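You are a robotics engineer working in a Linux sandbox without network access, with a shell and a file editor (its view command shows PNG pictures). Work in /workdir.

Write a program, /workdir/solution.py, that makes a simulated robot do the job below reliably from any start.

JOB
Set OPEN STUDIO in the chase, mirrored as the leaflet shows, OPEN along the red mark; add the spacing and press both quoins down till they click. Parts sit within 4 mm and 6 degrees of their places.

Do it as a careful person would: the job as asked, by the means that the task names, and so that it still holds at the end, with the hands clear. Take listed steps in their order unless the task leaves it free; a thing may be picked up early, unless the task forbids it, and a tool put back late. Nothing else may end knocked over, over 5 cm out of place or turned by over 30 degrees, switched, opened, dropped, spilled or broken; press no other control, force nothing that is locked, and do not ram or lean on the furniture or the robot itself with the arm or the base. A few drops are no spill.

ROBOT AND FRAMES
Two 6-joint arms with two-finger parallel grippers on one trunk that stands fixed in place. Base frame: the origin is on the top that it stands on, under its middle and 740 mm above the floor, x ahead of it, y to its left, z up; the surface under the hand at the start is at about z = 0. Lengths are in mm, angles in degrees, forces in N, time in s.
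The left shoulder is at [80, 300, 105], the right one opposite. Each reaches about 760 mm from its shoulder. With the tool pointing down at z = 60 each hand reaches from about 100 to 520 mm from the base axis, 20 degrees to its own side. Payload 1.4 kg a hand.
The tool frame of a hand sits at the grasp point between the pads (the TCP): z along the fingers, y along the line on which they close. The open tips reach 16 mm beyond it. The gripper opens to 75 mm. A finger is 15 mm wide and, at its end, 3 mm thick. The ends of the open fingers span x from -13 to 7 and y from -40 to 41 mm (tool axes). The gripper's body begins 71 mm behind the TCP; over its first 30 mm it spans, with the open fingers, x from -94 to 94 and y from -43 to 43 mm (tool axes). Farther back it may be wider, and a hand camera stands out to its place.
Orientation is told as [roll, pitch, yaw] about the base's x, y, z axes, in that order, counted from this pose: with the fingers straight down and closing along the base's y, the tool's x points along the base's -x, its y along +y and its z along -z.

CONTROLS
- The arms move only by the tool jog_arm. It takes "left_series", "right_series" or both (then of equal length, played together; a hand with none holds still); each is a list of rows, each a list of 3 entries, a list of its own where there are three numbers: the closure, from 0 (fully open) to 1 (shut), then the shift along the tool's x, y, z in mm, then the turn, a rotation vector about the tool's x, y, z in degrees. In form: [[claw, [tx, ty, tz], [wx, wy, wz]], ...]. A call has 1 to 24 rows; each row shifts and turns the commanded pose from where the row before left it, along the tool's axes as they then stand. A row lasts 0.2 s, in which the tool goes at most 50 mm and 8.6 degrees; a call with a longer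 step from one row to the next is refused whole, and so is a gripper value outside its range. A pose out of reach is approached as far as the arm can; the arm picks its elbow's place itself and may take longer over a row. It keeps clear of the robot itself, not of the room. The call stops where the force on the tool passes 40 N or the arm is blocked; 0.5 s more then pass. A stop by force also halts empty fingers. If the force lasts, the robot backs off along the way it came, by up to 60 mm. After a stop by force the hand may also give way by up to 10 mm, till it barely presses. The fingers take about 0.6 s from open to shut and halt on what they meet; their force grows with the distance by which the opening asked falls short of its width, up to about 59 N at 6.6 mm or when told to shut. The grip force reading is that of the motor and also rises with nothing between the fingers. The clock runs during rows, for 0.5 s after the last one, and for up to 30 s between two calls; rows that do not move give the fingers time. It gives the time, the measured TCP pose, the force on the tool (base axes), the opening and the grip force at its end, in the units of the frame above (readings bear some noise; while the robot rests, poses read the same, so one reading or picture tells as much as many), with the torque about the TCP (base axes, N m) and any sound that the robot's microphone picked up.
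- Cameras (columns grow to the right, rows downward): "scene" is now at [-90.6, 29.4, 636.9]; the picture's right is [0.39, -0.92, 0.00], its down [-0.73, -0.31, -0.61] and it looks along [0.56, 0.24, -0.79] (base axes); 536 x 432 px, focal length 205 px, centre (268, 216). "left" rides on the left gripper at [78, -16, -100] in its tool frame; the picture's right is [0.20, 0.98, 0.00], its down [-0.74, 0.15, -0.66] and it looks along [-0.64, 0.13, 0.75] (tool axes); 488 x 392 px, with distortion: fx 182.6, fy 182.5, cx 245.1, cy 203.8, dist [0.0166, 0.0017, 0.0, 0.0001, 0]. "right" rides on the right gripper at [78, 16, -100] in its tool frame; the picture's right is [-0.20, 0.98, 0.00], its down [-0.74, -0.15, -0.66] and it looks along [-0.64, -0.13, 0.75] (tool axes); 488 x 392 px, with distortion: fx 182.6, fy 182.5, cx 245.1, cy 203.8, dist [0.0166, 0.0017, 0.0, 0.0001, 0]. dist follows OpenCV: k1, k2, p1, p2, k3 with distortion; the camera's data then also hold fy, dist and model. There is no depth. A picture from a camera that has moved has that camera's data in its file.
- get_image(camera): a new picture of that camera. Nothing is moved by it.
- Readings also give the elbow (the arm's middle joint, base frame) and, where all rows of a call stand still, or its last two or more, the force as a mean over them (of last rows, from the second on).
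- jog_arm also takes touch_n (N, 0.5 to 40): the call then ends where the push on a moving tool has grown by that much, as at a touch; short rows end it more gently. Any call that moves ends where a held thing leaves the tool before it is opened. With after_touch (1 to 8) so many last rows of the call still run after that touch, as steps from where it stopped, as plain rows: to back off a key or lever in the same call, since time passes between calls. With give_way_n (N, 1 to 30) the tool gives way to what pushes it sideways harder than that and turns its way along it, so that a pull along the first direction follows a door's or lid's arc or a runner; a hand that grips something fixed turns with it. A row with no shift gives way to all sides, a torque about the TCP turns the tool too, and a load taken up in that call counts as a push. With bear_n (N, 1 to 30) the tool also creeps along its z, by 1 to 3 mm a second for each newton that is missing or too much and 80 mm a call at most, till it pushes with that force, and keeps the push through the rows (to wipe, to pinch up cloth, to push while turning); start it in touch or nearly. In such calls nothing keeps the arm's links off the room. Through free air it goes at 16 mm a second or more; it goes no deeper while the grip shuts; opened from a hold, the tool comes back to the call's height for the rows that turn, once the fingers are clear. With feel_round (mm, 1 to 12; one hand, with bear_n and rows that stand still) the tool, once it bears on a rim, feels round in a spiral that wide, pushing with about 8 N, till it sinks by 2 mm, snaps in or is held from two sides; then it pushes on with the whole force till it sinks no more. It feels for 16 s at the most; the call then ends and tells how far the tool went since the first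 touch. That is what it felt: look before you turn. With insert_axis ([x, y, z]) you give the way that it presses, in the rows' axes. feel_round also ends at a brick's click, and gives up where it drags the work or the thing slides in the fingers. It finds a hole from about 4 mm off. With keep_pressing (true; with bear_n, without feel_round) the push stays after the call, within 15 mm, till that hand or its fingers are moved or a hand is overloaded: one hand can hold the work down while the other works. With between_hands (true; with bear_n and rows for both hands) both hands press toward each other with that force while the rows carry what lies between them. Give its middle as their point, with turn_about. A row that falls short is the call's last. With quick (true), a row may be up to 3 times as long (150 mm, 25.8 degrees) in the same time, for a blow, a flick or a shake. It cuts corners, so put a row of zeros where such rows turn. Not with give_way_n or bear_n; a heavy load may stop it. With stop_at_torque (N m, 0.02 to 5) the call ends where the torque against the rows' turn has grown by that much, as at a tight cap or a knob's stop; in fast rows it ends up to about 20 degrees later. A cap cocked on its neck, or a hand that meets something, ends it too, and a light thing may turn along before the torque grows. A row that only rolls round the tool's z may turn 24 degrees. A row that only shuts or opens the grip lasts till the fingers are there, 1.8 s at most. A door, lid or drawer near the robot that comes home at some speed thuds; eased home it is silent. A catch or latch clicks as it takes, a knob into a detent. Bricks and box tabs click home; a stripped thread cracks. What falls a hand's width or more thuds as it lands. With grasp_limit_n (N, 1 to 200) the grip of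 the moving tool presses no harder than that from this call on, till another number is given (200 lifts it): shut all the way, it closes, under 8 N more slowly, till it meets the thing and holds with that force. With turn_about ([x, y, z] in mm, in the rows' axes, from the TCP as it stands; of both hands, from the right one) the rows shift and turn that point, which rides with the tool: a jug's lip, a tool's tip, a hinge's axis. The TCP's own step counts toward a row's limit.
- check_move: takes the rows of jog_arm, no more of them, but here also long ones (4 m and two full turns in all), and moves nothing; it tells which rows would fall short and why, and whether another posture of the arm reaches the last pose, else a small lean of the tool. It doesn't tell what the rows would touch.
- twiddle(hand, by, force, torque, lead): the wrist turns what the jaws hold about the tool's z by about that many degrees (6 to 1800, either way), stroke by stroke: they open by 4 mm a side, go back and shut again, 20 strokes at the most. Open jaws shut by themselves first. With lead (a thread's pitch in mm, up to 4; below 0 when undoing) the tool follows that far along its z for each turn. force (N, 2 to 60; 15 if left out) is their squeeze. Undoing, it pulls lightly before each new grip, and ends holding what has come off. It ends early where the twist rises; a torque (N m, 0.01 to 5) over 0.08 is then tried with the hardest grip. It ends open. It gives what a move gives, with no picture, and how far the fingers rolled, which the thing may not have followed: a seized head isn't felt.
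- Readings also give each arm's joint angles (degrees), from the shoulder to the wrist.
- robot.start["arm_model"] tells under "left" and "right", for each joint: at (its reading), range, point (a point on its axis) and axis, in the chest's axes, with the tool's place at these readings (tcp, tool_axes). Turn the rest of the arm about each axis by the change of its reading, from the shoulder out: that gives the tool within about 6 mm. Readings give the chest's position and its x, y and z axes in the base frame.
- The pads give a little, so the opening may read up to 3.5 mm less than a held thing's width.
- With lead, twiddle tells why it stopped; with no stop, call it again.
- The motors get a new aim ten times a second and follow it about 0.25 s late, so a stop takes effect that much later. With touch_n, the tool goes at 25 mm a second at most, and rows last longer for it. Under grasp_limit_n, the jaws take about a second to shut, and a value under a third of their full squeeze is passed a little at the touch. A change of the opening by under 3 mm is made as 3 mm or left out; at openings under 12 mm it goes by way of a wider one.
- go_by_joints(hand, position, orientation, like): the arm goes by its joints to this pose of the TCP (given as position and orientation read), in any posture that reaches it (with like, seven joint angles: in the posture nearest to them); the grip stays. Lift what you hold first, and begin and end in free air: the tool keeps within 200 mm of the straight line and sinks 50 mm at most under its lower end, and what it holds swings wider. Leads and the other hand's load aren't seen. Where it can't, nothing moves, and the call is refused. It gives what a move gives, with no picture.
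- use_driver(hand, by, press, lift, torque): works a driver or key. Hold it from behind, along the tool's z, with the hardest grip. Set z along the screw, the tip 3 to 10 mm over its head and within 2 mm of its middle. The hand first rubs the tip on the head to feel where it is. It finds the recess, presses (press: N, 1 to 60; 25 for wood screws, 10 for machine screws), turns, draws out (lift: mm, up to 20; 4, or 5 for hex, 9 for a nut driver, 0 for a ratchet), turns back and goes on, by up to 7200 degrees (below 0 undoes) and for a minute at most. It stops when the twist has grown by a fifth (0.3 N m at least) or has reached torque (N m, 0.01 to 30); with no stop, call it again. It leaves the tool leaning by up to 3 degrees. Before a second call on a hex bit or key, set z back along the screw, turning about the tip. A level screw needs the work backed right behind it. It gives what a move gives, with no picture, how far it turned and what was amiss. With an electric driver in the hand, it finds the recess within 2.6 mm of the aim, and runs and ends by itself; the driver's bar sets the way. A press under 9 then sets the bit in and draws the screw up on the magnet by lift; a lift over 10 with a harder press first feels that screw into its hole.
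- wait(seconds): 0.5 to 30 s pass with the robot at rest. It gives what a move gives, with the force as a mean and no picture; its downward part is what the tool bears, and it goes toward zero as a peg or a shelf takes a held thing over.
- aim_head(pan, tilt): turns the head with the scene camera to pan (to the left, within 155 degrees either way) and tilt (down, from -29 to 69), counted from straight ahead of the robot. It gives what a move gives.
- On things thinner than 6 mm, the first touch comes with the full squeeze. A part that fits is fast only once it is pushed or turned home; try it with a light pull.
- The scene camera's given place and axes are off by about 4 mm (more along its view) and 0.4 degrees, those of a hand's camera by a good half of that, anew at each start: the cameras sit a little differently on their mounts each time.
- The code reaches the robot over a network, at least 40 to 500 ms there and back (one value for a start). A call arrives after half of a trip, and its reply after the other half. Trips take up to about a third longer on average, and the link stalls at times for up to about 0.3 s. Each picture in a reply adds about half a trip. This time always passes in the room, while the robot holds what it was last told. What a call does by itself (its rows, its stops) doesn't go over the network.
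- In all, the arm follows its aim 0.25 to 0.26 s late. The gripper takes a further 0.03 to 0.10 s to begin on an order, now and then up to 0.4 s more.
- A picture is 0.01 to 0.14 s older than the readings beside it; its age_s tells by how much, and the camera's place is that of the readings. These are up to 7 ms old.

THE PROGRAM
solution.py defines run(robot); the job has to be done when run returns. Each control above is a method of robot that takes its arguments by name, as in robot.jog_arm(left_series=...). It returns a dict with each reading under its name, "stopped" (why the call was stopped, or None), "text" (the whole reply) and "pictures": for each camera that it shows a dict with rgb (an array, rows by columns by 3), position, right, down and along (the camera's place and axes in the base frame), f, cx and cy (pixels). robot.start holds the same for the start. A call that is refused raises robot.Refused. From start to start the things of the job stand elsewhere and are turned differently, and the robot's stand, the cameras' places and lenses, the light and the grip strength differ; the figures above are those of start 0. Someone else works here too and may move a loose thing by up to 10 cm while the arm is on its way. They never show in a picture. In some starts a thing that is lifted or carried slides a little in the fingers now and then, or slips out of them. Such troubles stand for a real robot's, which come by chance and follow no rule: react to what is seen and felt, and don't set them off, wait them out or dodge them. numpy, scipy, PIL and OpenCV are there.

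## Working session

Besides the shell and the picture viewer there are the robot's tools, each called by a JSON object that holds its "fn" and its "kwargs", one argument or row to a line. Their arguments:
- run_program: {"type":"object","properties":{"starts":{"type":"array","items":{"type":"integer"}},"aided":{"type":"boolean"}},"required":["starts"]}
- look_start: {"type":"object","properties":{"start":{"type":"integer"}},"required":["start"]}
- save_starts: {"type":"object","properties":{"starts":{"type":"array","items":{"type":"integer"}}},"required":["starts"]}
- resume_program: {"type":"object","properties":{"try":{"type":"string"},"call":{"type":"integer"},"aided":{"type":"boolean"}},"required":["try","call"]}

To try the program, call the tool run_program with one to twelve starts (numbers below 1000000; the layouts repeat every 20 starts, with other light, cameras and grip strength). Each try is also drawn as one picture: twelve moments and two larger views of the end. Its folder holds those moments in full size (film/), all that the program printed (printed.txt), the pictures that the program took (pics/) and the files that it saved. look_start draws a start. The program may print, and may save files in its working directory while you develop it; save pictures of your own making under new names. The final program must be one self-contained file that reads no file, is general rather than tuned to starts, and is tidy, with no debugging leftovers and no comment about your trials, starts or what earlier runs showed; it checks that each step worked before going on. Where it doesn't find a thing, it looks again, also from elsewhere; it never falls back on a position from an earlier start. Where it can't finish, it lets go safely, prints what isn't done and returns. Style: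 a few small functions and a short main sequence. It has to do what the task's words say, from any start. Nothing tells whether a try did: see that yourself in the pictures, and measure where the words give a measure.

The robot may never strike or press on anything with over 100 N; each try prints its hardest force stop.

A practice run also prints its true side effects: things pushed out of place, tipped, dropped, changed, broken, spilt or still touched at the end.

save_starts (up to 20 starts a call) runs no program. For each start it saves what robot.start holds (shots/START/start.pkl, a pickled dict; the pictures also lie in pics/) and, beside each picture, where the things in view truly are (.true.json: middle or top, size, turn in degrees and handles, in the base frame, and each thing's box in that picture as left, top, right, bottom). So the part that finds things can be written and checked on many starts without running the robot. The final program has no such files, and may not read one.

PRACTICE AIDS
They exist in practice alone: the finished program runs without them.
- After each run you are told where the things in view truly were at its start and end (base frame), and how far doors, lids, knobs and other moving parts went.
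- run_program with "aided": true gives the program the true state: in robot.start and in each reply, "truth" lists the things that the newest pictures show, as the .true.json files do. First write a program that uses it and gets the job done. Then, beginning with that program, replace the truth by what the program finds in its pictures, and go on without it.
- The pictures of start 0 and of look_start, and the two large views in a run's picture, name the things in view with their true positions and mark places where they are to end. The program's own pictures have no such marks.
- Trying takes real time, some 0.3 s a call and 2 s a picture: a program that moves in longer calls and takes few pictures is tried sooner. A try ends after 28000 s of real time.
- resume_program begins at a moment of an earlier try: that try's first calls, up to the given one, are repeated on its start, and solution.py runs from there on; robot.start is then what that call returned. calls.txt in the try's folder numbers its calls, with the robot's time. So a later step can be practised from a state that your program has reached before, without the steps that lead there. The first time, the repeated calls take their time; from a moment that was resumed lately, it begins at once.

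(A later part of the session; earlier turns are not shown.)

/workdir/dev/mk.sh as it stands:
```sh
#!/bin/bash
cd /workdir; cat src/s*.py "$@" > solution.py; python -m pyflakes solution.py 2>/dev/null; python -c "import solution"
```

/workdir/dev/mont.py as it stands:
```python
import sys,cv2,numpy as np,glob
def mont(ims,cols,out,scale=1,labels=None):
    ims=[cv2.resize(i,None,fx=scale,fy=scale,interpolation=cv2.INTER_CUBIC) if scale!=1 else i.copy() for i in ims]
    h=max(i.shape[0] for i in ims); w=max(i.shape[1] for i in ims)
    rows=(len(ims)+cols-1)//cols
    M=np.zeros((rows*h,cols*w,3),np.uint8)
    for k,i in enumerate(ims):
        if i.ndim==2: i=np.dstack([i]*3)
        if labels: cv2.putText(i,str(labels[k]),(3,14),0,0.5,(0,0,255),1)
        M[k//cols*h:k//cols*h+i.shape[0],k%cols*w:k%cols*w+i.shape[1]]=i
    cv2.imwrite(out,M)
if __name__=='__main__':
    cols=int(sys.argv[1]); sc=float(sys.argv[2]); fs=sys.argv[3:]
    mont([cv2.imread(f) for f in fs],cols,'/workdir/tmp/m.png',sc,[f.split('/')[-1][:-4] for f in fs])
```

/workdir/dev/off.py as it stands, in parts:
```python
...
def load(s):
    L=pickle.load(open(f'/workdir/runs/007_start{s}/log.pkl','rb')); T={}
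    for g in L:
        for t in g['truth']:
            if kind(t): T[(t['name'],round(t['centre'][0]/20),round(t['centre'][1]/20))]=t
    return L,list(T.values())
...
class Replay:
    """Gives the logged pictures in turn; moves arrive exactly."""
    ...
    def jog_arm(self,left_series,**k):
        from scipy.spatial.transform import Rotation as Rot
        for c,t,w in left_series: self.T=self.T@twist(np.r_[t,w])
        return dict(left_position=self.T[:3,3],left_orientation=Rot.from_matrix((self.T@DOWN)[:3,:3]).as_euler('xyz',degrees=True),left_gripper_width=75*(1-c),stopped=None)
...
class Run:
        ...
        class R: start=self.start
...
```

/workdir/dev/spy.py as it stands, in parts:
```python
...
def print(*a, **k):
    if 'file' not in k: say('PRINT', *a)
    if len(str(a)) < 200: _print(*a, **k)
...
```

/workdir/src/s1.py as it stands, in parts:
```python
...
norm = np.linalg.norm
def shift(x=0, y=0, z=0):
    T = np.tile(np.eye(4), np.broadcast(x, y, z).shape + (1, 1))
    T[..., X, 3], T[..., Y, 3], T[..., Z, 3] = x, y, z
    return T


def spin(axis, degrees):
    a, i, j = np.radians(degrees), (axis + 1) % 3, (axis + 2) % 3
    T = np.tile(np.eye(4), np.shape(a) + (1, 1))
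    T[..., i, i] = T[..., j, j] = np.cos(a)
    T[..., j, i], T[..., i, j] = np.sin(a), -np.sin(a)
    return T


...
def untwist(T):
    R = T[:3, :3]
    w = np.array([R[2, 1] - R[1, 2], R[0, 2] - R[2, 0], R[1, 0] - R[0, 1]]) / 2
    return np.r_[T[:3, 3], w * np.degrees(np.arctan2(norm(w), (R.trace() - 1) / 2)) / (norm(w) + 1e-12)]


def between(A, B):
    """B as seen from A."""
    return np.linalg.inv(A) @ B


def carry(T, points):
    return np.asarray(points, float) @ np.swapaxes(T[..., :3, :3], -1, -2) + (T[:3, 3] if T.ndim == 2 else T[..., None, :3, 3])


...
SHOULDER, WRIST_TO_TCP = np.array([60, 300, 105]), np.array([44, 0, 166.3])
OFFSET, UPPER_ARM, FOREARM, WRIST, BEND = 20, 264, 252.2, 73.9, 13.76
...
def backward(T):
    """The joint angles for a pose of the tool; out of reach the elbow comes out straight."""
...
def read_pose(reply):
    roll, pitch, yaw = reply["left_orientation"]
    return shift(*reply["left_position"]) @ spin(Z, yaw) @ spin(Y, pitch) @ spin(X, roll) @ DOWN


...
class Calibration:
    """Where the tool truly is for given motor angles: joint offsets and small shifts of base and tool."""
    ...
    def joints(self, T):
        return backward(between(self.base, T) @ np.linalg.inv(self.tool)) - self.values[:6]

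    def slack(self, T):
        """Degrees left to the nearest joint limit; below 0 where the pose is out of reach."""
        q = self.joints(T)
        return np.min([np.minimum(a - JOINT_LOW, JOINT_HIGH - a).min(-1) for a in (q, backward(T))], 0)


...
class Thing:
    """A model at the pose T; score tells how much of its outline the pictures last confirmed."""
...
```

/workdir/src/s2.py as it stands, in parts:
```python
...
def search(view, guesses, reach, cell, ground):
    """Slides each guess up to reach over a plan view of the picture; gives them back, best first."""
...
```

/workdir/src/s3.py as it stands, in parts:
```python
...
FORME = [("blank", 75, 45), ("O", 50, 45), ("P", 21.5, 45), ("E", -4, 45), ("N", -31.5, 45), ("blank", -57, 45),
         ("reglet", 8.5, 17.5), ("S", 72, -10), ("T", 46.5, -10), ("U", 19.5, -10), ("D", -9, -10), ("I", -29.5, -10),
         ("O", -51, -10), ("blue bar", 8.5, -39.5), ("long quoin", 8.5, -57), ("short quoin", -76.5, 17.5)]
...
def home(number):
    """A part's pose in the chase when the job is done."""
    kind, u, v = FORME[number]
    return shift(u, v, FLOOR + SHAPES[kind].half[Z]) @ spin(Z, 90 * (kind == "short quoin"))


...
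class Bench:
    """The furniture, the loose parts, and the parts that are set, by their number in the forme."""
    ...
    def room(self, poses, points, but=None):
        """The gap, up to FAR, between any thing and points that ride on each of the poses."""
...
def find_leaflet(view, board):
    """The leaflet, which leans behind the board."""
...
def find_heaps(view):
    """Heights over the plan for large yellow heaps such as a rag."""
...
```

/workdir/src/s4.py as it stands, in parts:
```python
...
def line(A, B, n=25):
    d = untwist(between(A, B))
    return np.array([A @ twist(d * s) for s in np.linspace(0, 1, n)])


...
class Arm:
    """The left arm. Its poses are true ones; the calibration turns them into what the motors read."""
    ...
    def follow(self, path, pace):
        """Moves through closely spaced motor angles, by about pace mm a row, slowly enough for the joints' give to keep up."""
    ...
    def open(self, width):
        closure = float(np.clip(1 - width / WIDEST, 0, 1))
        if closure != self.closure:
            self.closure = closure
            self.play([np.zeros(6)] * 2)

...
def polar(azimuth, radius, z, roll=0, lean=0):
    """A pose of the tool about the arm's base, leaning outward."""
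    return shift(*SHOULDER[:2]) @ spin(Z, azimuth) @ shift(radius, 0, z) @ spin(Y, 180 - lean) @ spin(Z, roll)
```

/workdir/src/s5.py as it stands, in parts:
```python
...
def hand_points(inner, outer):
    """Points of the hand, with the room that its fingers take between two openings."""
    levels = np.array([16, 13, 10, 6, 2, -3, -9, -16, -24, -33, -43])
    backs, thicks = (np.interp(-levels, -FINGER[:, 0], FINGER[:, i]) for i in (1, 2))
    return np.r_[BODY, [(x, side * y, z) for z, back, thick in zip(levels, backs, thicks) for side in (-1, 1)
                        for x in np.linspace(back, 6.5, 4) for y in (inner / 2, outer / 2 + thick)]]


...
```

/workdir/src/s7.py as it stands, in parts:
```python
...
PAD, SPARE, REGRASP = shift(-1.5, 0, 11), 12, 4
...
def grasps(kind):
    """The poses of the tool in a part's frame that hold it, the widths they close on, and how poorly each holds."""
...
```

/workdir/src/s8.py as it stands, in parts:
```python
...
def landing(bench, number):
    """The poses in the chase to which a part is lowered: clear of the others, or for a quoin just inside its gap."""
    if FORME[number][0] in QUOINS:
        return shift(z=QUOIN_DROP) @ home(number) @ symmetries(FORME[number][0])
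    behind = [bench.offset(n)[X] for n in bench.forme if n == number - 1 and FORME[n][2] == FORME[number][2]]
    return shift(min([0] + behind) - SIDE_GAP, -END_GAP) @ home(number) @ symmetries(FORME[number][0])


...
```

```bash
cd /workdir; cat > tmp/t.py <<'E'
exec(open('/workdir/dev/off.py').read())
for s in (9,5):
    k='short quoin'
    arm,b0,ov,views,T=pickle.load(open(f'tmp/cal{s}.pkl','rb')); P=pickle.load(open(f'tmp/parts{s}.pkl','rb'))
    bench=Bench(Replay(s)); bench.chase=chase=Thing('chase',b0.chase.T); bench.board=board=Thing('board',b0.board.T)
    bench.leaflet=leaf=find_leaflet(ov,board); bench.heap=find_heaps(ov)
    for n in range(15): bench.forme[n]=Thing(FORME[n][0],chase.T@home(n))
    G,widths,poor=grasps(k); goals=chase.T@landing(bench,15)
    m=widths==16; G=G[m]; poor=poor[m]; poses=goals[0]@G;lean=np.degrees(np.arccos(-poses[:,2,2]))
    posts=bench.posts; room=bench.room(poses,hand_points(16,19)); bench.posts=[]; room0=bench.room(poses,hand_points(16,19))
    for i in np.flatnonzero((room0>-.5)&(lean<61)): print(carry(G[i],PAD[:3,3]),'lean %.0f poor %.1f room %.1f %.1f slack %.0f'%(lean[i],poor[i],room0[i],room[i],arm.calibration.slack(poses[i])),arm.calibration.joints(poses[i]))
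E
python tmp/t.py | cut -c1-300
```

```text
[0.  0.  6.1] lean 30 poor 0.6 room -0.2 -0.2 slack -53 [ -28.8    0.4  124.4   87.2   -7.9 -165.6]
[0.  0.  6.1] lean 20 poor 0.7 room -0.3 -0.3 slack -50 [ -26.5   -9.7  130.8   80.9   -6.3 -162.5]
[0.  0.  6.1] lean 20 poor 0.4 room 0.1 0.1 slack 11 [-31.6  10.7 117.9  74.5  -5.1  12.7]
[0.  0.  6.1] lean 10 poor 0.5 room -0.2 -0.2 slack 18 [-30.3   0.9 124.1  68.2  -3.3  14.4]
[0.  0.  6.1] lean 0 poor 0.9 room 1.0 -5.5 slack 24 [-28.5  -9.2 130.6  62.2  -1.1  16.3]
[0.  0.  6.1] lean 10 poor 0.5 room -0.4 -42.5 slack -33 [ -12.2  -41.4  150.5   65.3    4.4 -147.8]
[0.  0.  6.1] lean 10 poor 0.7 room 0.2 -25.0 slack 25 [-26.  -19.6 137.1  56.5   1.8  18.5]
[0.  0.  6.1] lean 20 poor 0.4 room 1.1 -55.5 slack -25 [  -2.7  -51.5  156.8   62.4   12.  -139.7]
[0.  0.  6.1] lean 20 poor 0.7 room 0.3 -38.3 slack 19 [-22.6 -30.4 143.7  51.5   5.8  20.9]
[0.  0.  6.1] lean 30 poor 0.2 room 1.0 -57.5 slack -13 [  10.7  -59.4  162.6   61.3   22.8 -128.5]
[0.  0.  6.1] lean 30 poor 0.6 room -0.2 -42.6 slack 13 [-17.8 -41.5 150.1  47.4  11.1  23.8]
[0.  0.  6.1] lean 40 poor 0.2 room 0.7 -52.0 slack -3 [  27.3  -61.9  167.8   61.8   36.  -113.1]
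[0.  0.  6.1] lean 50 poor 0.2 room 0.7 -51.2 slack -8 [ 43.5 -53.4 172.6  60.5  48.2 -93.2]
[15.   0.   6.1] lean 40 poor 0.1 room 0.7 0.7 slack 0 [-32.9  26.6 110.7  85.7  -7.9   9.8]
[15.   0.   6.1] lean 30 poor 0.9 room -0.2 -0.2 slack -52 [ -27.8   -2.8  127.5   87.2   -8.4 -164.7]
[15.   0.   6.1] lean 30 poor 0.3 room 1.0 1.0 slack 6 [-32.   17.3 115.9  79.8  -6.7  11.5]
[15.   0.   6.1] lean 20 poor 1.0 room 0.7 0.7 slack -49 [ -25.1  -13.1  133.5   81.6   -6.8 -161.1]
[15.   0.   6.1] lean 20 poor 0.6 room 1.5 1.5 slack 12 [-30.9   7.7 121.5  74.   -5.3  13.3]
[15.   0.   6.1] lean 10 poor 1.0 room 1.8 -3.3 slack -44 [ -21.3  -23.8  139.6   76.4   -4.4 -156.7]
[15.   0.   6.1] lean 10 poor 0.8 room 2.2 -0.2 slack 18 [-29.4  -2.3 127.3  68.3  -3.5  15.3]
[15.   0.   6.1] lean 0 poor 1.3 room 3.1 -15.6 slack -37 [ -15.7  -34.6  145.7   71.9   -0.7 -151. ]
[15.   0.   6.1] lean 0 poor 1.3 room 3.1 -19.2 slack 23 [-27.4 -12.6 133.3  62.9  -1.1  17.4]
[15.   0.   6.1] lean 10 poor 1.0 room 2.2 -56.2 slack -28 [  -7.5  -45.2  151.6   68.6    5.  -143.1]
[15.   0.   6.1] lean 10 poor 1.1 room 1.8 -36.5 slack 23 [-24.5 -23.3 139.3  58.1   2.1  19.9]
[15.   0.   6.1] lean 20 poor 0.9 room 1.5 -56.9 slack -17 [   4.9  -54.5  157.1   67.    13.8 -132.1]
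[15.   0.   6.1] lean 20 poor 1.1 room 0.7 -42.6 slack 18 [-20.5 -34.3 145.3  54.    6.4  23. ]
[15.   0.   6.1] lean 30 poor 0.8 room 1.0 -55.6 slack -1 [  22.3  -59.8  162.2   67.5   25.8 -116.1]
[15.   0.   6.1] lean 30 poor 1.0 room -0.2 -55.7 slack 12 [-14.6 -45.5 151.1  51.1  12.5  26.8]
[15.   0.   6.1] lean 40 poor 0.9 room 0.7 -56.9 slack -2 [ 42.1 -56.2 166.7  69.   38.2 -94.3]
[15.   0.   6.1] lean 50 poor 1.0 room 0.7 -55.5 slack -6 [ 59.  -40.  170.6  66.7  46.5 -69.7]
[35.   0.   6.1] lean 30 poor 2.4 room -0.2 -0.2 slack -51 [ -26.1   -7.2  131.4   87.5   -9.2 -163.2]
[35.   0.   6.1] lean 30 poor 1.6 room 1.0 1.0 slack 7 [-31.2  13.5 120.9  78.6  -7.2  12.3]
[35.   0.   6.1] lean 20 poor 2.5 room 0.7 -8.6 slack -46 [ -22.8  -17.9  136.8   82.8   -7.6 -159. ]
[35.   0.   6.1] lean 20 poor 2.1 room 1.5 1.5 slack 13 [-29.9   3.6 126.   73.5  -5.7  14.3]
[35.   0.   6.1] lean 10 poor 2.6 room 1.8 -23.2 slack -40 [ -17.9  -28.8  142.2   78.6   -5.  -153.4]
[35.   0.   6.1] lean 10 poor 2.4 room 2.2 -18.7 slack 17 [-28.1  -6.7 131.2  68.7  -3.7  16.5]
[35.   0.   6.1] lean 0 poor 2.9 room 3.1 -35.4 slack -31 [ -10.6  -39.7  147.5   75.2   -0.8 -145.8]
[35.   0.   6.1] lean 0 poor 2.9 room 3.1 -35.5 slack 22 [-25.6 -17.3 136.6  64.3  -1.1  19.2]
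[35.   0.   6.1] lean 10 poor 2.8 room 2.2 -56.9 slack -20 [   1.   -49.8  152.5   73.2    6.  -134.7]
[35.   0.   6.1] lean 10 poor 2.7 room 1.8 -42.6 slack 21 [-22.1 -28.3 141.9  60.6   2.4  22.3]
[35.   0.   6.1] lean 20 poor 2.8 room 1.5 -55.7 slack -3 [  18.7  -56.8  157.2   73.2   16.4 -118. ]
[35.   0.   6.1] lean 20 poor 2.8 room 0.7 -42.5 slack 16 [-17.  -39.5 147.1  57.9   7.4  26.4]
[35.   0.   6.1] lean 30 poor 2.8 room 1.0 -54.6 slack 4 [ 41.4 -56.4 161.3  75.3  28.2 -94.4]
[35.   0.   6.1] lean 30 poor 2.8 room -0.2 -56.5 slack 12 [ -9.1 -50.6 152.   56.6  14.9  32. ]
[35.   0.   6.1] lean 40 poor 2.8 room 0.7 -57.3 slack -0 [ 62.5 -45.4 165.2  76.1  36.2 -68.2]
[35.   0.   6.1] lean 50 poor 2.8 room 0.7 -56.2 slack -3 [ 77.  -25.8 168.2  71.2  39.3 -46.6]
[0.  0.  6.1] lean 30 poor 0.6 room -0.2 -0.2 slack 45 [ -2.8   3.8 119.9  33.   20.8  37.4]
[0.  0.  6.1] lean 20 poor 0.7 room -0.3 -0.3 slack 43 [ -6.4  10.  110.7  43.3  13.6  36.1]
[0.  0.  6.1] lean 20 poor 0.4 room 0.1 0.1 slack -18 [   4.4    0.3  128.4   37.7   16.5 -133.2]
[0.  0.  6.1] lean 10 poor 0.5 room -0.2 -0.2 slack -21 [   0.2    4.5  119.9   48.3    8.7 -136. ]
[0.  0.  6.1] lean 0 poor 0.9 room 1.0 1.0 slack -24 [  -3.7   10.2  110.8   58.8    1.7 -139.5]
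[0.  0.  6.1] lean 10 poor 0.5 room -0.4 -0.4 slack 12 [-14.5  33.7  80.5  74.4  -3.4  29.4]
[0.  0.  6.1] lean 10 poor 0.7 room 0.2 0.2 slack -28 [  -7.2   17.1  101.2   69.5   -4.3 -143.4]
[0.  0.  6.1] lean 20 poor 0.4 room 1.1 1.1 slack 0 [-16.3  43.1  69.1  85.5  -7.7  26.5]
[0.  0.  6.1] lean 20 poor 0.7 room 0.3 0.3 slack -33 [ -10.2   25.    90.9   80.6   -9.3 -147.6]
[0.  0.  6.1] lean 30 poor 0.2 room 1.0 1.0 slack -12 [-17.8  53.4  56.4  97.5 -11.4  23.3]
[0.  0.  6.1] lean 30 poor 0.6 room -0.2 -0.2 slack -37 [ -12.8   33.8   80.    92.1  -13.4 -152.1]
[0.  0.  6.1] lean 40 poor 0.2 room 0.7 0.7 slack -26 [-18.9  65.2  40.9 111.  -14.5  19.9]
[0.  0.  6.1] lean 50 poor 0.2 room 0.7 0.7 slack -45 [-19.8  83.   13.4 130.8 -17.1  16.3]
[15.   0.   6.1] lean 40 poor 0.1 room 0.7 0.7 slack -19 [   9.6   -0.6  142.3   11.9   32.9 -133.5]
[15.   0.   6.1] lean 30 poor 0.9 room -0.2 -0.2 slack 47 [ -4.6   6.1 117.5  32.5  20.1  35.7]
[15.   0.   6.1] lean 30 poor 0.3 room 1.0 1.0 slack -19 [   5.9   -0.3  134.7   25.2   24.2 -133.9]
[15.   0.   6.1] lean 20 poor 1.0 room 0.7 0.7 slack 43 [ -7.9  12.4 107.9  43.4  13.2  34.6]
[15.   0.   6.1] lean 20 poor 0.6 room 1.5 1.5 slack -21 [   2.     2.3  126.4   37.1   16.  -135.5]
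[15.   0.   6.1] lean 10 poor 1.0 room 1.8 1.8 slack 32 [-10.9  19.7  97.7  54.2   7.   32.9]
[15.   0.   6.1] lean 10 poor 0.8 room 2.2 2.2 slack -23 [  -1.8    6.7  117.5   48.2    8.4 -138.1]
[15.   0.   6.1] lean 0 poor 1.3 room 3.1 3.1 slack 21 [-13.4  27.9  87.   65.1   1.5  30.8]
[15.   0.   6.1] lean 0 poor 1.3 room 3.1 3.1 slack -26 [  -5.4   12.6  107.9   59.3    1.7 -141.2]
[15.   0.   6.1] lean 10 poor 1.0 room 2.2 2.2 slack 10 [-15.5  36.9  75.5  76.4  -3.3  28.3]
[15.   0.   6.1] lean 10 poor 1.1 room 1.8 1.8 slack -30 [  -8.7   19.7   97.7   70.5   -4.1 -144.9]
[15.   0.   6.1] lean 20 poor 0.9 room 1.5 1.5 slack -3 [-17.2  46.8  62.8  88.4  -7.4  25.6]
[15.   0.   6.1] lean 20 poor 1.1 room 0.7 0.7 slack -34 [ -11.5   27.8   86.8   82.1   -8.9 -148.9]
[15.   0.   6.1] lean 30 poor 0.8 room 1.0 1.0 slack -16 [-18.6  58.1  47.6 101.7 -11.   22.5]
[15.   0.   6.1] lean 30 poor 1.0 room -0.2 -0.2 slack -38 [ -14.    36.9   75.    94.3  -12.9 -153.2]
[15.   0.   6.1] lean 40 poor 0.9 room 0.7 0.7 slack -37 [-19.7  75.   21.5 120.8 -14.   19.3]
[35.   0.   6.1] lean 30 poor 2.4 room -0.2 -0.2 slack 50 [ -6.8   9.2 114.   32.2  19.2  33.5]
[35.   0.   6.1] lean 30 poor 1.6 room 1.0 1.0 slack -22 [   2.7    2.3  132.2   23.9   23.1 -137.2]
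[35.   0.   6.1] lean 20 poor 2.5 room 0.7 0.7 slack 42 [ -9.8  15.7 103.7  43.9  12.7  32.7]
[35.   0.   6.1] lean 20 poor 2.1 room 1.5 1.5 slack -23 [  -0.8    5.1  123.4   36.5   15.3 -138.4]
[35.   0.   6.1] lean 10 poor 2.6 room 1.8 1.8 slack 31 [-12.5  23.2  92.8  55.4   6.8  31.3]
[35.   0.   6.1] lean 10 poor 2.4 room 2.2 2.2 slack -26 [  -4.3    9.8  114.    48.4    8.1 -140.5]
[35.   0.   6.1] lean 0 poor 2.9 room 3.1 3.1 slack 19 [-14.8  31.8  81.1  67.1   1.6  29.4]
[35.   0.   6.1] lean 0 poor 2.9 room 3.1 3.1 slack -28 [  -7.6   15.9  103.8   60.1    1.7 -143.4]
[35.   0.   6.1] lean 10 poor 2.8 room 2.2 2.2 slack 6 [-16.8  41.3  68.   79.5  -3.   27.1]
[35.   0.   6.1] lean 10 poor 2.7 room 1.8 1.8 slack -32 [ -10.5   23.2   92.8   72.1   -3.8 -146.7]
[35.   0.   6.1] lean 20 poor 2.8 room 1.5 1.5 slack -7 [-18.4  52.4  52.7  93.   -7.1  24.5]
[35.   0.   6.1] lean 20 poor 2.8 room 0.7 0.7 slack -35 [ -13.1   31.8   80.8   84.4   -8.5 -150.5]
[35.   0.   6.1] lean 30 poor 2.8 room 1.0 1.0 slack -25 [-19.7  67.4  29.6 110.6 -10.5  21.6]
[35.   0.   6.1] lean 30 poor 2.8 room -0.2 -0.2 slack -39 [ -15.4   41.4   67.5   97.6  -12.3 -154.5]
[35.   0.   6.1] lean 40 poor 2.8 room 0.7 0.7 slack -39 [-20.7  79.3  13.4 124.7 -13.4  18.5]
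```

```bash
cd /workdir; cat > dev/x4.py <<'E'


def run(robot):
    arm = Arm(robot); T0 = read_pose(robot.start); out = open('log.txt', 'w')
    for az, lean, roll, z in [(-25, 0, 0, 45), (-25, -10, 0, 45), (-25, 10, 0, 45), (-70, 0, 0, 20), (-70, 0, 90, 20), (-25, 0, 90, 45), (40, 0, 0, 20), (40, 20, 0, 20), (0, 0, 0, 100)]:
        A = polar(az, 220, z, roll, lean); rows = [untwist(between(T0, A))]
        for r in range(210, 60, -10):
            B = polar(az, r, z, roll, lean); rows.append(untwist(between(A, B))); A = B
        g = robot.check_move(left_series=[[0, d[:3].tolist(), d[3:].tolist()] for d in rows])
        print(az, lean, roll, z, g['text'][:400], file=out, flush=True)
E
dev/mk.sh dev/x4.py
```

```text
(no output)
```

{"fn": "run_program", "kwargs": {
  "starts": [9],
  "aided": true
}}

```text
start 9: the program ran to its end; ended at 1 s after 9 calls; force stops 0; side effects: none; picture: runs/016_start9/film.png
truly, at the start (base frame, mm): type chase middle [272.0, 274.0, 17.0], turned 47.0 degrees; blank spacing block middle [358.0, 432.0, 9.0], turned 170.0 degrees; letter o block middle [410.0, 47.0, 21.0], turned 158.0 degrees; letter p block middle [564.0, 355.0, 21.0], turned 78.0 degrees; letter e block middle [390.0, 359.0, 21.0], turned -135.0 degrees; letter n block middle [187.0, -128.0, 17.0], turned 4.0 degrees; blank spacing block middle [465.0, 355.0, 18.0], turned -6.0 degrees; letter s block middle [516.0, 404.0, 21.0], turned -20.0 degrees; letter t block middle [299.0, -54.0, 21.0], turned 133.0 degrees; letter u block middle [523.0, 306.0, 21.0], turned -85.0 degrees; letter d block middle [464.0, 455.0, 21.0], turned -169.0 degrees; letter i block middle [601.0, 281.0, 21.0], turned 97.0 degrees; letter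 o block middle [436.0, 405.0, 21.0], turned -135.0 degrees; pale wooden reglet middle [151.0, -48.0, 18.0], turned 34.0 degrees; blue furniture bar middle [180.0, 47.0, 18.0], turned -135.0 degrees; long quoin middle [149.0, 77.0, 20.0], turned -135.0 degrees
truly, at the end (base frame, mm): type chase middle [272.0, 274.0, 17.0], turned 47.0 degrees; blank spacing block middle [358.0, 432.0, 9.0], turned 170.0 degrees; letter o block middle [410.0, 47.0, 21.0], turned 158.0 degrees; letter p block middle [564.0, 355.0, 21.0], turned 78.0 degrees; letter e block middle [390.0, 359.0, 21.0], turned -135.0 degrees; letter n block middle [187.0, -128.0, 17.0], turned 4.0 degrees; blank spacing block middle [465.0, 355.0, 18.0], turned -6.0 degrees; letter s block middle [516.0, 404.0, 21.0], turned -20.0 degrees; letter t block middle [299.0, -54.0, 21.0], turned 133.0 degrees; letter u block middle [523.0, 306.0, 21.0], turned -85.0 degrees; letter d block middle [464.0, 455.0, 21.0], turned -169.0 degrees; letter i block middle [601.0, 281.0, 21.0], turned 97.0 degrees; letter o block middle [436.0, 405.0, 21.0], turned -135.0 degrees; pale wooden reglet middle [151.0, -48.0, 18.0], turned 34.0 degrees; blue furniture bar middle [180.0, 47.0, 18.0], turned -135.0 degrees; long quoin middle [149.0, 77.0, 20.0], turned -135.0 degrees
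```

```bash
cd /workdir; cut -c1-420 runs/016_start9/log.txt
```

```text
-25 0 0 45 left hand would fall short: row 8, 9, 10, 11, 12, 13, 14, 15, 16 (row 8: the arm would meet the robot's body; short by 5.0 mm and 0.0 degrees; no clear posture reaches the last pose from here)
-25 -10 0 45 left hand would fall short: row 11, 12, 13, 14, 15, 16 (row 11: the arm would meet the robot's body; short by 12.0 mm and 0.0 degrees; no clear posture reaches the last pose from here)
-25 10 0 45 left hand would fall short: row 6, 7, 8, 9, 10, 11, 12, 13, 14, 15, 16 (row 6: the arm would meet the robot's body; short by 7.0 mm and 0.0 degrees; no clear posture reaches the last pose from here)
-70 0 0 20 left hand would fall short: row 7, 8, 9, 10, 11, 12, 13, 14, 15, 16 (row 7: the arm would meet the robot's body; short by 4.0 mm and 0.0 degrees; no clear posture reaches the last pose from here)
-70 0 90 20 left hand would fall short: row 7, 8, 9, 10, 11, 12, 13, 14, 15, 16 (row 7: the arm would meet the robot's body; short by 5.0 mm and 0.0 degrees; no clear posture reaches the last pose from here)
-25 0 90 45 left hand would fall short: row 11, 12, 13, 14, 15, 16 (row 11: the arm would meet the robot's body; short by 12.0 mm and 0.0 degrees; no clear posture reaches the last pose from here)
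40 0 0 20 left hand would fall short: row 7, 8, 9, 10, 11, 12, 13, 14, 15, 16 (row 7: the arm would meet the robot's body; short by 4.0 mm and 0.0 degrees; no clear posture reaches the last pose from here)
40 20 0 20 left hand would fall short: row 4, 5, 6, 7, 8, 9, 10, 11, 12, 13, 14, 15, 16 (row 4: the arm would meet the robot's body; short by 10.0 mm and 0.0 degrees; no clear posture reaches the last pose from here)
0 0 0 100 left hand would fall short: row 13, 14, 15, 16 (row 13: the arm would meet the robot's body; short by 5.0 mm and 0.0 degrees; no clear posture reaches the last pose from here; it does with the tool turned by [11.0, 11.0, 0.0] degrees about the base axes)
```

```bash
cd /workdir; cat > dev/x4.py <<'E'


def run(robot):
    import pickle
    arm = Arm(robot); T0 = read_pose(robot.start); rng = np.random.default_rng(1); L = []
    while len(L) < 500:
        az, lean, side, roll, z = rng.uniform((-95, -30, -25, -110, 15), (50, 40, 25, 110, 110))
        if len(L) % 2: z = rng.uniform(15, 50)
        if len(L) % 3 == 2:
            r = rng.uniform(200, 400); poses = [polar(a, r, z, 0, lean) @ spin(X, side) @ spin(Z, roll) for a in np.linspace(-30, -30 - 22 * 900 / r, 23)]
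        else:
            poses = [polar(max(az, -75), r, z, 0, lean) @ spin(X, side) @ spin(Z, roll) for r in range(290, 60, -10)]
        if arm.calibration.slack(poses[0]) < 3: continue
        rows = [untwist(between(a, b)) for a, b in zip([T0] + poses, poses)]
        try: g = robot.check_move(left_series=[[0.5, d[:3].tolist(), d[3:].tolist()] for d in rows])
        except robot.Refused as e: continue
        L.append((poses, g['text']))
    pickle.dump(L, open('probe.pkl', 'wb'))
E
dev/mk.sh dev/x4.py
```

```text
(no output)
```

{"fn": "run_program", "kwargs": {
  "starts": [9],
  "aided": true
}}

```text
start 9: the program ran to its end; ended at 49 s after 500 calls; force stops 0; side effects: none; picture: runs/017_start9/film.png
truly, at the start (base frame, mm): type chase middle [272.0, 274.0, 17.0], turned 47.0 degrees; blank spacing block middle [358.0, 432.0, 9.0], turned 170.0 degrees; letter o block middle [410.0, 47.0, 21.0], turned 158.0 degrees; letter p block middle [564.0, 355.0, 21.0], turned 78.0 degrees; letter e block middle [390.0, 359.0, 21.0], turned -135.0 degrees; letter n block middle [187.0, -128.0, 17.0], turned 4.0 degrees; blank spacing block middle [465.0, 355.0, 18.0], turned -6.0 degrees; letter s block middle [516.0, 404.0, 21.0], turned -20.0 degrees; letter t block middle [299.0, -54.0, 21.0], turned 133.0 degrees; letter u block middle [523.0, 306.0, 21.0], turned -85.0 degrees; letter d block middle [464.0, 455.0, 21.0], turned -169.0 degrees; letter i block middle [601.0, 281.0, 21.0], turned 97.0 degrees; letter o block middle [436.0, 405.0, 21.0], turned -135.0 degrees; pale wooden reglet middle [151.0, -48.0, 18.0], turned 34.0 degrees; blue furniture bar middle [180.0, 47.0, 18.0], turned -135.0 degrees; long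 quoin middle [149.0, 77.0, 20.0], turned -135.0 degrees
truly, at the end (base frame, mm): type chase middle [272.0, 274.0, 17.0], turned 47.0 degrees; blank spacing block middle [358.0, 432.0, 9.0], turned 170.0 degrees; letter o block middle [410.0, 47.0, 21.0], turned 158.0 degrees; letter p block middle [564.0, 355.0, 21.0], turned 78.0 degrees; letter e block middle [390.0, 359.0, 21.0], turned -135.0 degrees; letter n block middle [187.0, -128.0, 17.0], turned 4.0 degrees; blank spacing block middle [465.0, 355.0, 18.0], turned -6.0 degrees; letter s block middle [516.0, 404.0, 21.0], turned -20.0 degrees; letter t block middle [299.0, -54.0, 21.0], turned 133.0 degrees; letter u block middle [523.0, 306.0, 21.0], turned -85.0 degrees; letter d block middle [464.0, 455.0, 21.0], turned -169.0 degrees; letter i block middle [601.0, 281.0, 21.0], turned 97.0 degrees; letter o block middle [436.0, 405.0, 21.0], turned -135.0 degrees; pale wooden reglet middle [151.0, -48.0, 18.0], turned 34.0 degrees; blue furniture bar middle [180.0, 47.0, 18.0], turned -135.0 degrees; long quoin middle [149.0, 77.0, 20.0], turned -135.0 degrees
```

```bash
cd /workdir; cat > tmp/t.py <<'E'
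exec(open('/workdir/dev/off.py').read())
import re
L=pickle.load(open('runs/017_start9/probe.pkl','rb')); C=Counter(); out=[]
cal=Calibration(np.zeros(18)); pts=hand_points(37,37)
for poses,t in L:
    m=re.search(r'\(row (\d+): ([^;]*); short by ([\d.]+)',t)
    C[m.group(2) if m else t[:40]]+=1
    if m and 'body' in m.group(2) and int(m.group(1))>1:
        i=int(m.group(1))-1; d=norm(poses[i][:3,3]-poses[i-1][:3,3]); T=line(poses[i],poses[i-1],101)[int(min(100,float(m.group(3))/d*100))]
        P=carry(T,pts); a=np.hypot(P[:,0]-60,P[:,1]-300); b=np.hypot(P[:,0],P[:,1])
        out.append((T,a.min(),b.min(),pts[a.argmin()],P[a.argmin()],pts[b.argmin()],P[b.argmin()]))
print(C)
pickle.dump(out,open('tmp/probe.pkl','wb'))
A=[o for o in out if o[1]<o[2]]; B=[o for o in out if o[1]>=o[2]]
print(len(A),np.percentile([o[1] for o in A],[0,10,25,50,75,90,100]),len(B),np.percentile([o[2] for o in B],[0,10,25,50,75,90,100]))
for o in sorted(A,key=lambda o:-o[1])[:14]: print(round(o[1]),o[3],o[4],'tcp',o[0][:3,3],backward(o[0]).round())
for o in sorted(B,key=lambda o:-o[2])[:8]: print(round(o[2]),o[5],o[6],'tcp',o[0][:3,3],backward(o[0]).round())
E
python tmp/t.py | cut -c1-250
```

```text
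Counter({"the arm would meet the robot's body": 462, 'every row is in reach': 37, 'joint 6 at its end (1 is at the shoulder)': 1})
300 [  3.1  18.5  40.9  59.3  73.6  84.5 107. ] 153 [  2.2  10.   15.2  31.8  47.8  66.5 108.7]
107 [ -7. -21.  16.] [127.1 216.7  11.4] tcp [145.  196.4  15. ] [-63.   2. 135.  71.   5.  95.]
104 [  7. -45. -52.] [121.8 215.7  86.5] tcp [133.4 180.8  28. ] [-61. -14. 139.  64.  12.  76.]
104 [   0.    0. -250.] [106.  207.  224.1] tcp [127.   49.8  30.9] [-68. -24. 152.  14.   9.  -7.]
103 [  7. -45. -52.] [112.5 211.2 100.2] tcp [125.  168.1  47.5] [-57. -21. 139.  65.  20.  75.]
102 [   0.    45.  -137.5] [122.8 219.3 171.8] tcp [101.1 146.5  48.7] [-36. -18. 145.  60.  23. -63.]
100 [-26.  45. -52.] [135.8 235.2  82. ] tcp [140.9 200.8  17.3] [-38. -10. 141.  66.  -5. -86.]
98 [  7.  45. -52.] [110.8 215.9  76.1] tcp [102.6 168.8  26.1] [-48. -14. 143.  58.  10. -41.]
98 [  7.  45. -52.] [112.7 382.2  70.9] tcp [154.2 388.1  16. ] [ 52. -17. 145.  55.  -3. -38.]
97 [  7. -45. -52.] [104.7 213.4  86.8] tcp [140.4 185.4  34.7] [-70. -21. 142.  59.  -1.  51.]
96 [-37. -45. -52.] [122.7 227.7  76. ] tcp [174.9 227.4  17.9] [-55. -14. 144.  63.  -3.  86.]
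93 [   0.   45. -250.] [ 72.8 208.  258.6] tcp [105.5 130.1  19. ] [-64. -25. 148.  47.  -2. -70.]
93 [-26.  45. -52.] [112.1 223.2 130.3] tcp [127.1 178.3  74.1] [-57. -30. 137.  74. -11. -94.]
90 [  7. -45. -52.] [121.3 234.7  99.4] tcp [164.8 223.1  46.9] [-69. -13. 140.  66. -13.  48.]
88 [  7. -45. -52.] [123.4 239.2  93.8] tcp [169.4 229.8  43.1] [-68. -13. 142.  65. -16.  46.]
109 [-92.   33.8 -52. ] [79.4 74.3 84.3] tcp [119.6 165.6  36. ] [-74. -12. 136.  65.   7.  66.]
97 [ -90.   45. -250.] [ 73.   63.7 261.9] tcp [131.1 156.7  15.8] [-80. -16. 144.  53.  -1.  68.]
95 [-92.  45. -52.] [ 46.8  83.  102.5] tcp [102.7 140.7  20.4] [-68. -18. 143.  60.  21. 102.]
95 [-92.  -33.8 -52. ] [41.1 85.8 87.3] tcp [ 97.5 160.   27.2] [-73.  -4. 134.  63.  13.  46.]
92 [ -90.   45. -250.] [ 58.9  70.6 238.8] tcp [186.3 171.7  24. ] [-75. -17. 147.  50. -17.  78.]
90 [ 97. -30. -99.] [ 62.1  64.7 136.4] tcp [ 99.8 151.3  30.7] [-49.  -9. 139.  65.   8. -80.]
88 [-92.  45. -52.] [69.1 54.3 74.3] tcp [ 99.8 151.3  21. ] [-73.  -6. 135.  63.  16.  73.]
88 [  97.  -30. -122.] [ -7.2  87.6 128.5] tcp [102.7 140.7  26.9] [-71. -21. 143.  57. -11. -82.]
```

```bash
cd /workdir; cat > tmp/t.py <<'E'
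exec(open('/workdir/dev/off.py').read())
from scipy.optimize import least_squares
out=pickle.load(open('tmp/probe.pkl','rb')); T=np.array([o[0] for o in out]); q=backward(T)
elb=(shift(*SHOULDER)@spin(Z,q[:,0])@shift(OFFSET)@spin(Y,q[:,1])@shift(z=UPPER_ARM))[:,:3,3]; sh=(shift(*SHOULDER)@spin(Z,q[:,0])@shift(OFFSET))[:,:3,3]
def seg(P,a,b):
    d=b-a; t=(((P-a)*d).sum(-1)/(d*d).sum(-1)).clip(0,1); return norm(P-a-t[...,None]*d,axis=-1)
def parts(x,K):
    h=x[:4*K].reshape(K,4); b=x[4*K:]; P=carry(T,h[:,:3])
    D=[seg(P,np.array([b[0],b[1],-50]),np.array([b[0],b[1],b[2]]))-b[3],seg(P,np.array([b[4],b[5],-50]),np.array([b[4],b[5],b[6]]))-b[7],seg(P,np.array([b[8],0,-50]),np.array([b[8],0,800]))-b[9],seg(P,sh[:,None],elb[:,None])-b[10]]
    return np.array(D)-h[:,3]
def res(x,K,x0): return np.r_[parts(x,K).min((0,2)),(x-x0)*.02]
def job(seed):
    rng=np.random.default_rng(seed); K=6
    h=np.array([(0,0,-10,20),(-44,0,-80,45),(0,0,-100,45),(80,-16,-110,20),(-44,0,-170,40),(-44,0,-240,40)])+rng.normal(0,12,(K,4))
    x0=np.r_[h.ravel(),60,300,100,60,0,0,90,60,0,30,30]
    r=least_squares(res,x0,args=(K,x0),loss='soft_l1',f_scale=2,max_nfev=150); return r.cost,r.x
with Pool(2) as p: R=sorted(p.map(job,range(12)),key=lambda r:r[0])
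for c,x in R[:3]:
    D=parts(x,6); e=D.min((0,2)); print(round(c),np.percentile(e,[0,2,10,50,90,98,100])); print(x[:24].reshape(6,4).round().tolist(),x[24:].round())
    print(Counter(np.unravel_index(D[:,i].argmin(),(4,6)) .__repr__().replace('np.int64','') for i in range(len(T))))
E
python tmp/t.py | cut -c1-450
```

```text
3037 [-28.4 -14.3  -7.8   0.1   6.6  15.6  28.3]
[[-8.0, -33.0, -25.0, 29.0], [-50.0, -23.0, -69.0, 50.0], [-20.0, 35.0, -52.0, 42.0], [82.0, -19.0, -114.0, 23.0], [-124.0, 83.0, -122.0, 13.0], [-50.0, 24.0, -174.0, 46.0]] [ 15. 281.   3. 113.   5.   3.  59.  38.  -2.   8.  42.]
Counter({'((3), (3))': 103, '((3), (2))': 59, '((0), (0))': 56, '((1), (1))': 49, '((1), (0))': 39, '((0), (2))': 25, '((3), (1))': 25, '((3), (0))': 19, '((0), (3))': 17, '((2), (3))': 13, '((0), (1))': 11, '((1), (3))': 7, '((2), (1))': 6, '((1), (2))': 6, '((2), (5))': 6, '((2), (4))': 5, '((2), (0))': 3, '((3), (5))': 3, '((3), (4))': 1})
3222 [-30.9 -17.3  -9.2   0.2   6.1  13.   47.1]
[[-2.0, -34.0, 3.0, 22.0], [-84.0, -48.0, -64.0, 25.0], [-30.0, 1.0, -61.0, 73.0], [82.0, -18.0, -114.0, 25.0], [-68.0, 13.0, -174.0, 30.0], [-60.0, -7.0, -226.0, 20.0]] [ 67. 225.  44.  29.  -3.  -2.  37.  47.  -4.   6.  40.]
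Counter({'((3), (2))': 138, '((3), (3))': 97, '((1), (2))': 50, '((0), (2))': 45, '((0), (0))': 26, '((1), (0))': 24, '((1), (1))': 22, '((2), (3))': 11, '((2), (1))': 7, '((2), (2))': 7, '((1), (3))': 7, '((3), (0))': 5, '((0), (3))': 5, '((2), (5))': 3, '((2), (4))': 3, '((0), (1))': 2, '((2), (0))': 1})
3235 [-32.3 -16.4  -7.8   0.1   7.7  15.7  47.5]
[[4.0, 56.0, -32.0, 16.0], [-36.0, 0.0, -66.0, 74.0], [-4.0, -43.0, -29.0, 27.0], [83.0, -19.0, -114.0, 26.0], [-98.0, -7.0, -148.0, 23.0], [-82.0, -49.0, -214.0, 13.0]] [ 34. 260.  25.  76.   7.   0.  62.  30.  -7.   7.  38.]
Counter({'((3), (3))': 104, '((3), (1))': 82, '((1), (1))': 63, '((0), (2))': 39, '((1), (2))': 24, '((3), (2))': 22, '((0), (0))': 21, '((3), (0))': 20, '((0), (1))': 19, '((2), (3))': 13, '((0), (3))': 13, '((2), (5))': 9, '((2), (1))': 7, '((1), (3))': 7, '((2), (2))': 5, '((2), (4))': 5})
```

```bash
cd /workdir; cat > dev/x4.py <<'E'


def run(robot):
    arm = Arm(robot); out = open('log.txt', 'w')
    arm.follow(np.linspace(arm.q, backward(polar(-25, 220, 130)), 40), 40)
    arm.follow(np.linspace(arm.q, backward(polar(-25, 200, 75)), 40), 40)
    show = lambda g: print({k: v for k, v in g.items() if not k.startswith(('right', 'chest', 'head')) and k not in ('pictures', 'truth', 'text')}, file=out, flush=True)
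    show(arm.reply)
    show(robot.check_move(left_series=[[0, [0, 0, -10], [0, 0, 0]]]))
    show(robot.check_move(left_series=[[0, [100, 0, 0], [0, 0, 0]], [0, [-100, 0, 0], [0, 0, 0]], [0, [-10, 0, 0], [0, 0, 0]]]))
    show(robot.jog_arm(left_series=[[0, [15, 0, 0], [0, 0, 0]]] * 7 + [[0, [-15, 0, 0], [0, 0, 0]]] * 7 + [[0, [0, 0, 0], [0, 0, 0]]] * 2))
    show(robot.jog_arm(left_series=[[0, [15, 0, 0], [0, 0, 0]]] * 7 + [[0, [0, 0, 0], [0, 0, 0]]] * 2))
    show(robot.jog_arm(left_series=[[0, [-15, 0, 0], [0, 0, 0]]] * 7 + [[0, [0, 0, 0], [0, 0, 0]]] * 2))
E
dev/mk.sh dev/x4.py
```

```text
(no output)
```

{"fn": "run_program", "kwargs": {
  "starts": [9],
  "aided": true
}}

```text
start 9: the program ran to its end; ended at 9 s after 7 calls; force stops 0; side effects: none; picture: runs/018_start9/film.png
truly, at the start (base frame, mm): type chase middle [272.0, 274.0, 17.0], turned 47.0 degrees; blank spacing block middle [358.0, 432.0, 9.0], turned 170.0 degrees; letter o block middle [410.0, 47.0, 21.0], turned 158.0 degrees; letter p block middle [564.0, 355.0, 21.0], turned 78.0 degrees; letter e block middle [390.0, 359.0, 21.0], turned -135.0 degrees; letter n block middle [187.0, -128.0, 17.0], turned 4.0 degrees; blank spacing block middle [465.0, 355.0, 18.0], turned -6.0 degrees; letter s block middle [516.0, 404.0, 21.0], turned -20.0 degrees; letter t block middle [299.0, -54.0, 21.0], turned 133.0 degrees; letter u block middle [523.0, 306.0, 21.0], turned -85.0 degrees; letter d block middle [464.0, 455.0, 21.0], turned -169.0 degrees; letter i block middle [601.0, 281.0, 21.0], turned 97.0 degrees; letter o block middle [436.0, 405.0, 21.0], turned -135.0 degrees; pale wooden reglet middle [151.0, -48.0, 18.0], turned 34.0 degrees; blue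 furniture bar middle [180.0, 47.0, 18.0], turned -135.0 degrees; long quoin middle [149.0, 77.0, 20.0], turned -135.0 degrees
truly, at the end (base frame, mm): type chase middle [272.0, 274.0, 17.0], turned 47.0 degrees; blank spacing block middle [358.0, 432.0, 9.0], turned 170.0 degrees; letter o block middle [410.0, 47.0, 21.0], turned 158.0 degrees; letter p block middle [564.0, 355.0, 21.0], turned 78.0 degrees; letter e block middle [390.0, 359.0, 21.0], turned -135.0 degrees; letter n block middle [187.0, -128.0, 17.0], turned 4.0 degrees; blank spacing block middle [465.0, 355.0, 18.0], turned -6.0 degrees; letter s block middle [516.0, 404.0, 21.0], turned -20.0 degrees; letter t block middle [299.0, -54.0, 21.0], turned 133.0 degrees; letter u block middle [523.0, 306.0, 21.0], turned -85.0 degrees; letter d block middle [464.0, 455.0, 21.0], turned -169.0 degrees; letter i block middle [601.0, 281.0, 21.0], turned 97.0 degrees; letter o block middle [436.0, 405.0, 21.0], turned -135.0 degrees; pale wooden reglet middle [151.0, -48.0, 18.0], turned 34.0 degrees; blue furniture bar middle [180.0, 47.0, 18.0], turned -135.0 degrees; long quoin middle [149.0, 77.0, 20.0], turned -135.0 degrees
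```

```bash
cd /workdir; cut -c1-900 runs/018_start9/log.txt
```

```text
{'stopped': None, 't': 4.0, 'left_position': [242.1, 214.8, 76.0], 'left_orientation': [-0.2, -0.1, -25.0], 'left_wrist_force': [0.9, -0.6, 0.1], 'left_moment': [-0.01, -0.01, 0.01], 'left_gripper_width': 74.9, 'left_grasp_force': 0.0, 'left_joint angles': [24.9, -4.8, 0.0, 120.4, 64.3, 89.8, -0.1], 'left_elbow': [58.2, 300.7, 368.1], "left joints allow a turn about the tool's z of": [120.0, -120.0]}
{'stopped': None, 'every row is in reach': ''}
{'stopped': None, 'left hand would fall short': "row 1 (row 1: the arm would meet the robot's body; short by 31.0 mm and 0.0 degrees; another posture of the arm reaches the last pose)"}
{'stopped': None, 't': 5.8, 'left_position': [179.7, 243.5, 76.1], 'left_orientation': [-0.1, -0.2, -25.2], 'left_wrist_force': [1.3, 0.0, 0.8], 'left_moment': [-0.04, 0.0, -0.04], 'left_gripper_width': 74.9, 'left_grasp_force': 0.1, 'left_joint angles': [25.2, -21.0, 0.0, 132.7, 68.1, 89.9, -0.1], 'left_elbow': [-7.0, 332.2, 352.0], 'left hand out of reach, approached as far as the arm can': "row 5 (row 5: the arm would meet the robot's body; short by 7.0 mm and 0.0 degrees)", "left joints allow a turn about the tool's z of": [0.0, -100.0]}
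{'stopped': None, 't': 6.6, 'left_position': [179.7, 243.4, 76.1], 'left_orientation': [-0.1, -0.2, -25.2], 'left_wrist_force': [0.8, 0.9, 0.1], 'left_moment': [-0.02, -0.01, -0.04], 'left_gripper_width': 74.9, 'left_grasp_force': 0.1, 'left_joint angles': [25.2, -21.0, 0.0, 132.7, 68.1, 89.9, -0.1], 'left_elbow': [-7.0, 332.2, 352.0], 'left hand out of reach, approached as far as the arm can': "row 1 (row 1: the arm would meet the robot's body; short by 15.0 mm and 0.0 degrees)", "left joints allow a turn about the tool's z of": [0.0, -100.0]}
{'stopped': None, 't': 9.0, 'left_position': [270.3, 200.2, 75.5], 'left_orientation': [-0.1, 0.3, -24.9], 'left_wrist_force': [-1.3, 0.4, -0.7], 'left_mean force': [-2.27, 0.34, -0.67], 'left_moment': [-0.04, 0.02, 0.02], 'left_gripper_width': 74.9, 'left_grasp_force': 0.1, 'left_joint angles': [25.3, 2.4, 0.0, 113.5, 64.3, 89.9, 0.4], 'left_elbow': [88.1, 286.8, 369.0], "left joints allow a turn about the tool's z of": [120.0, -120.0]}
```

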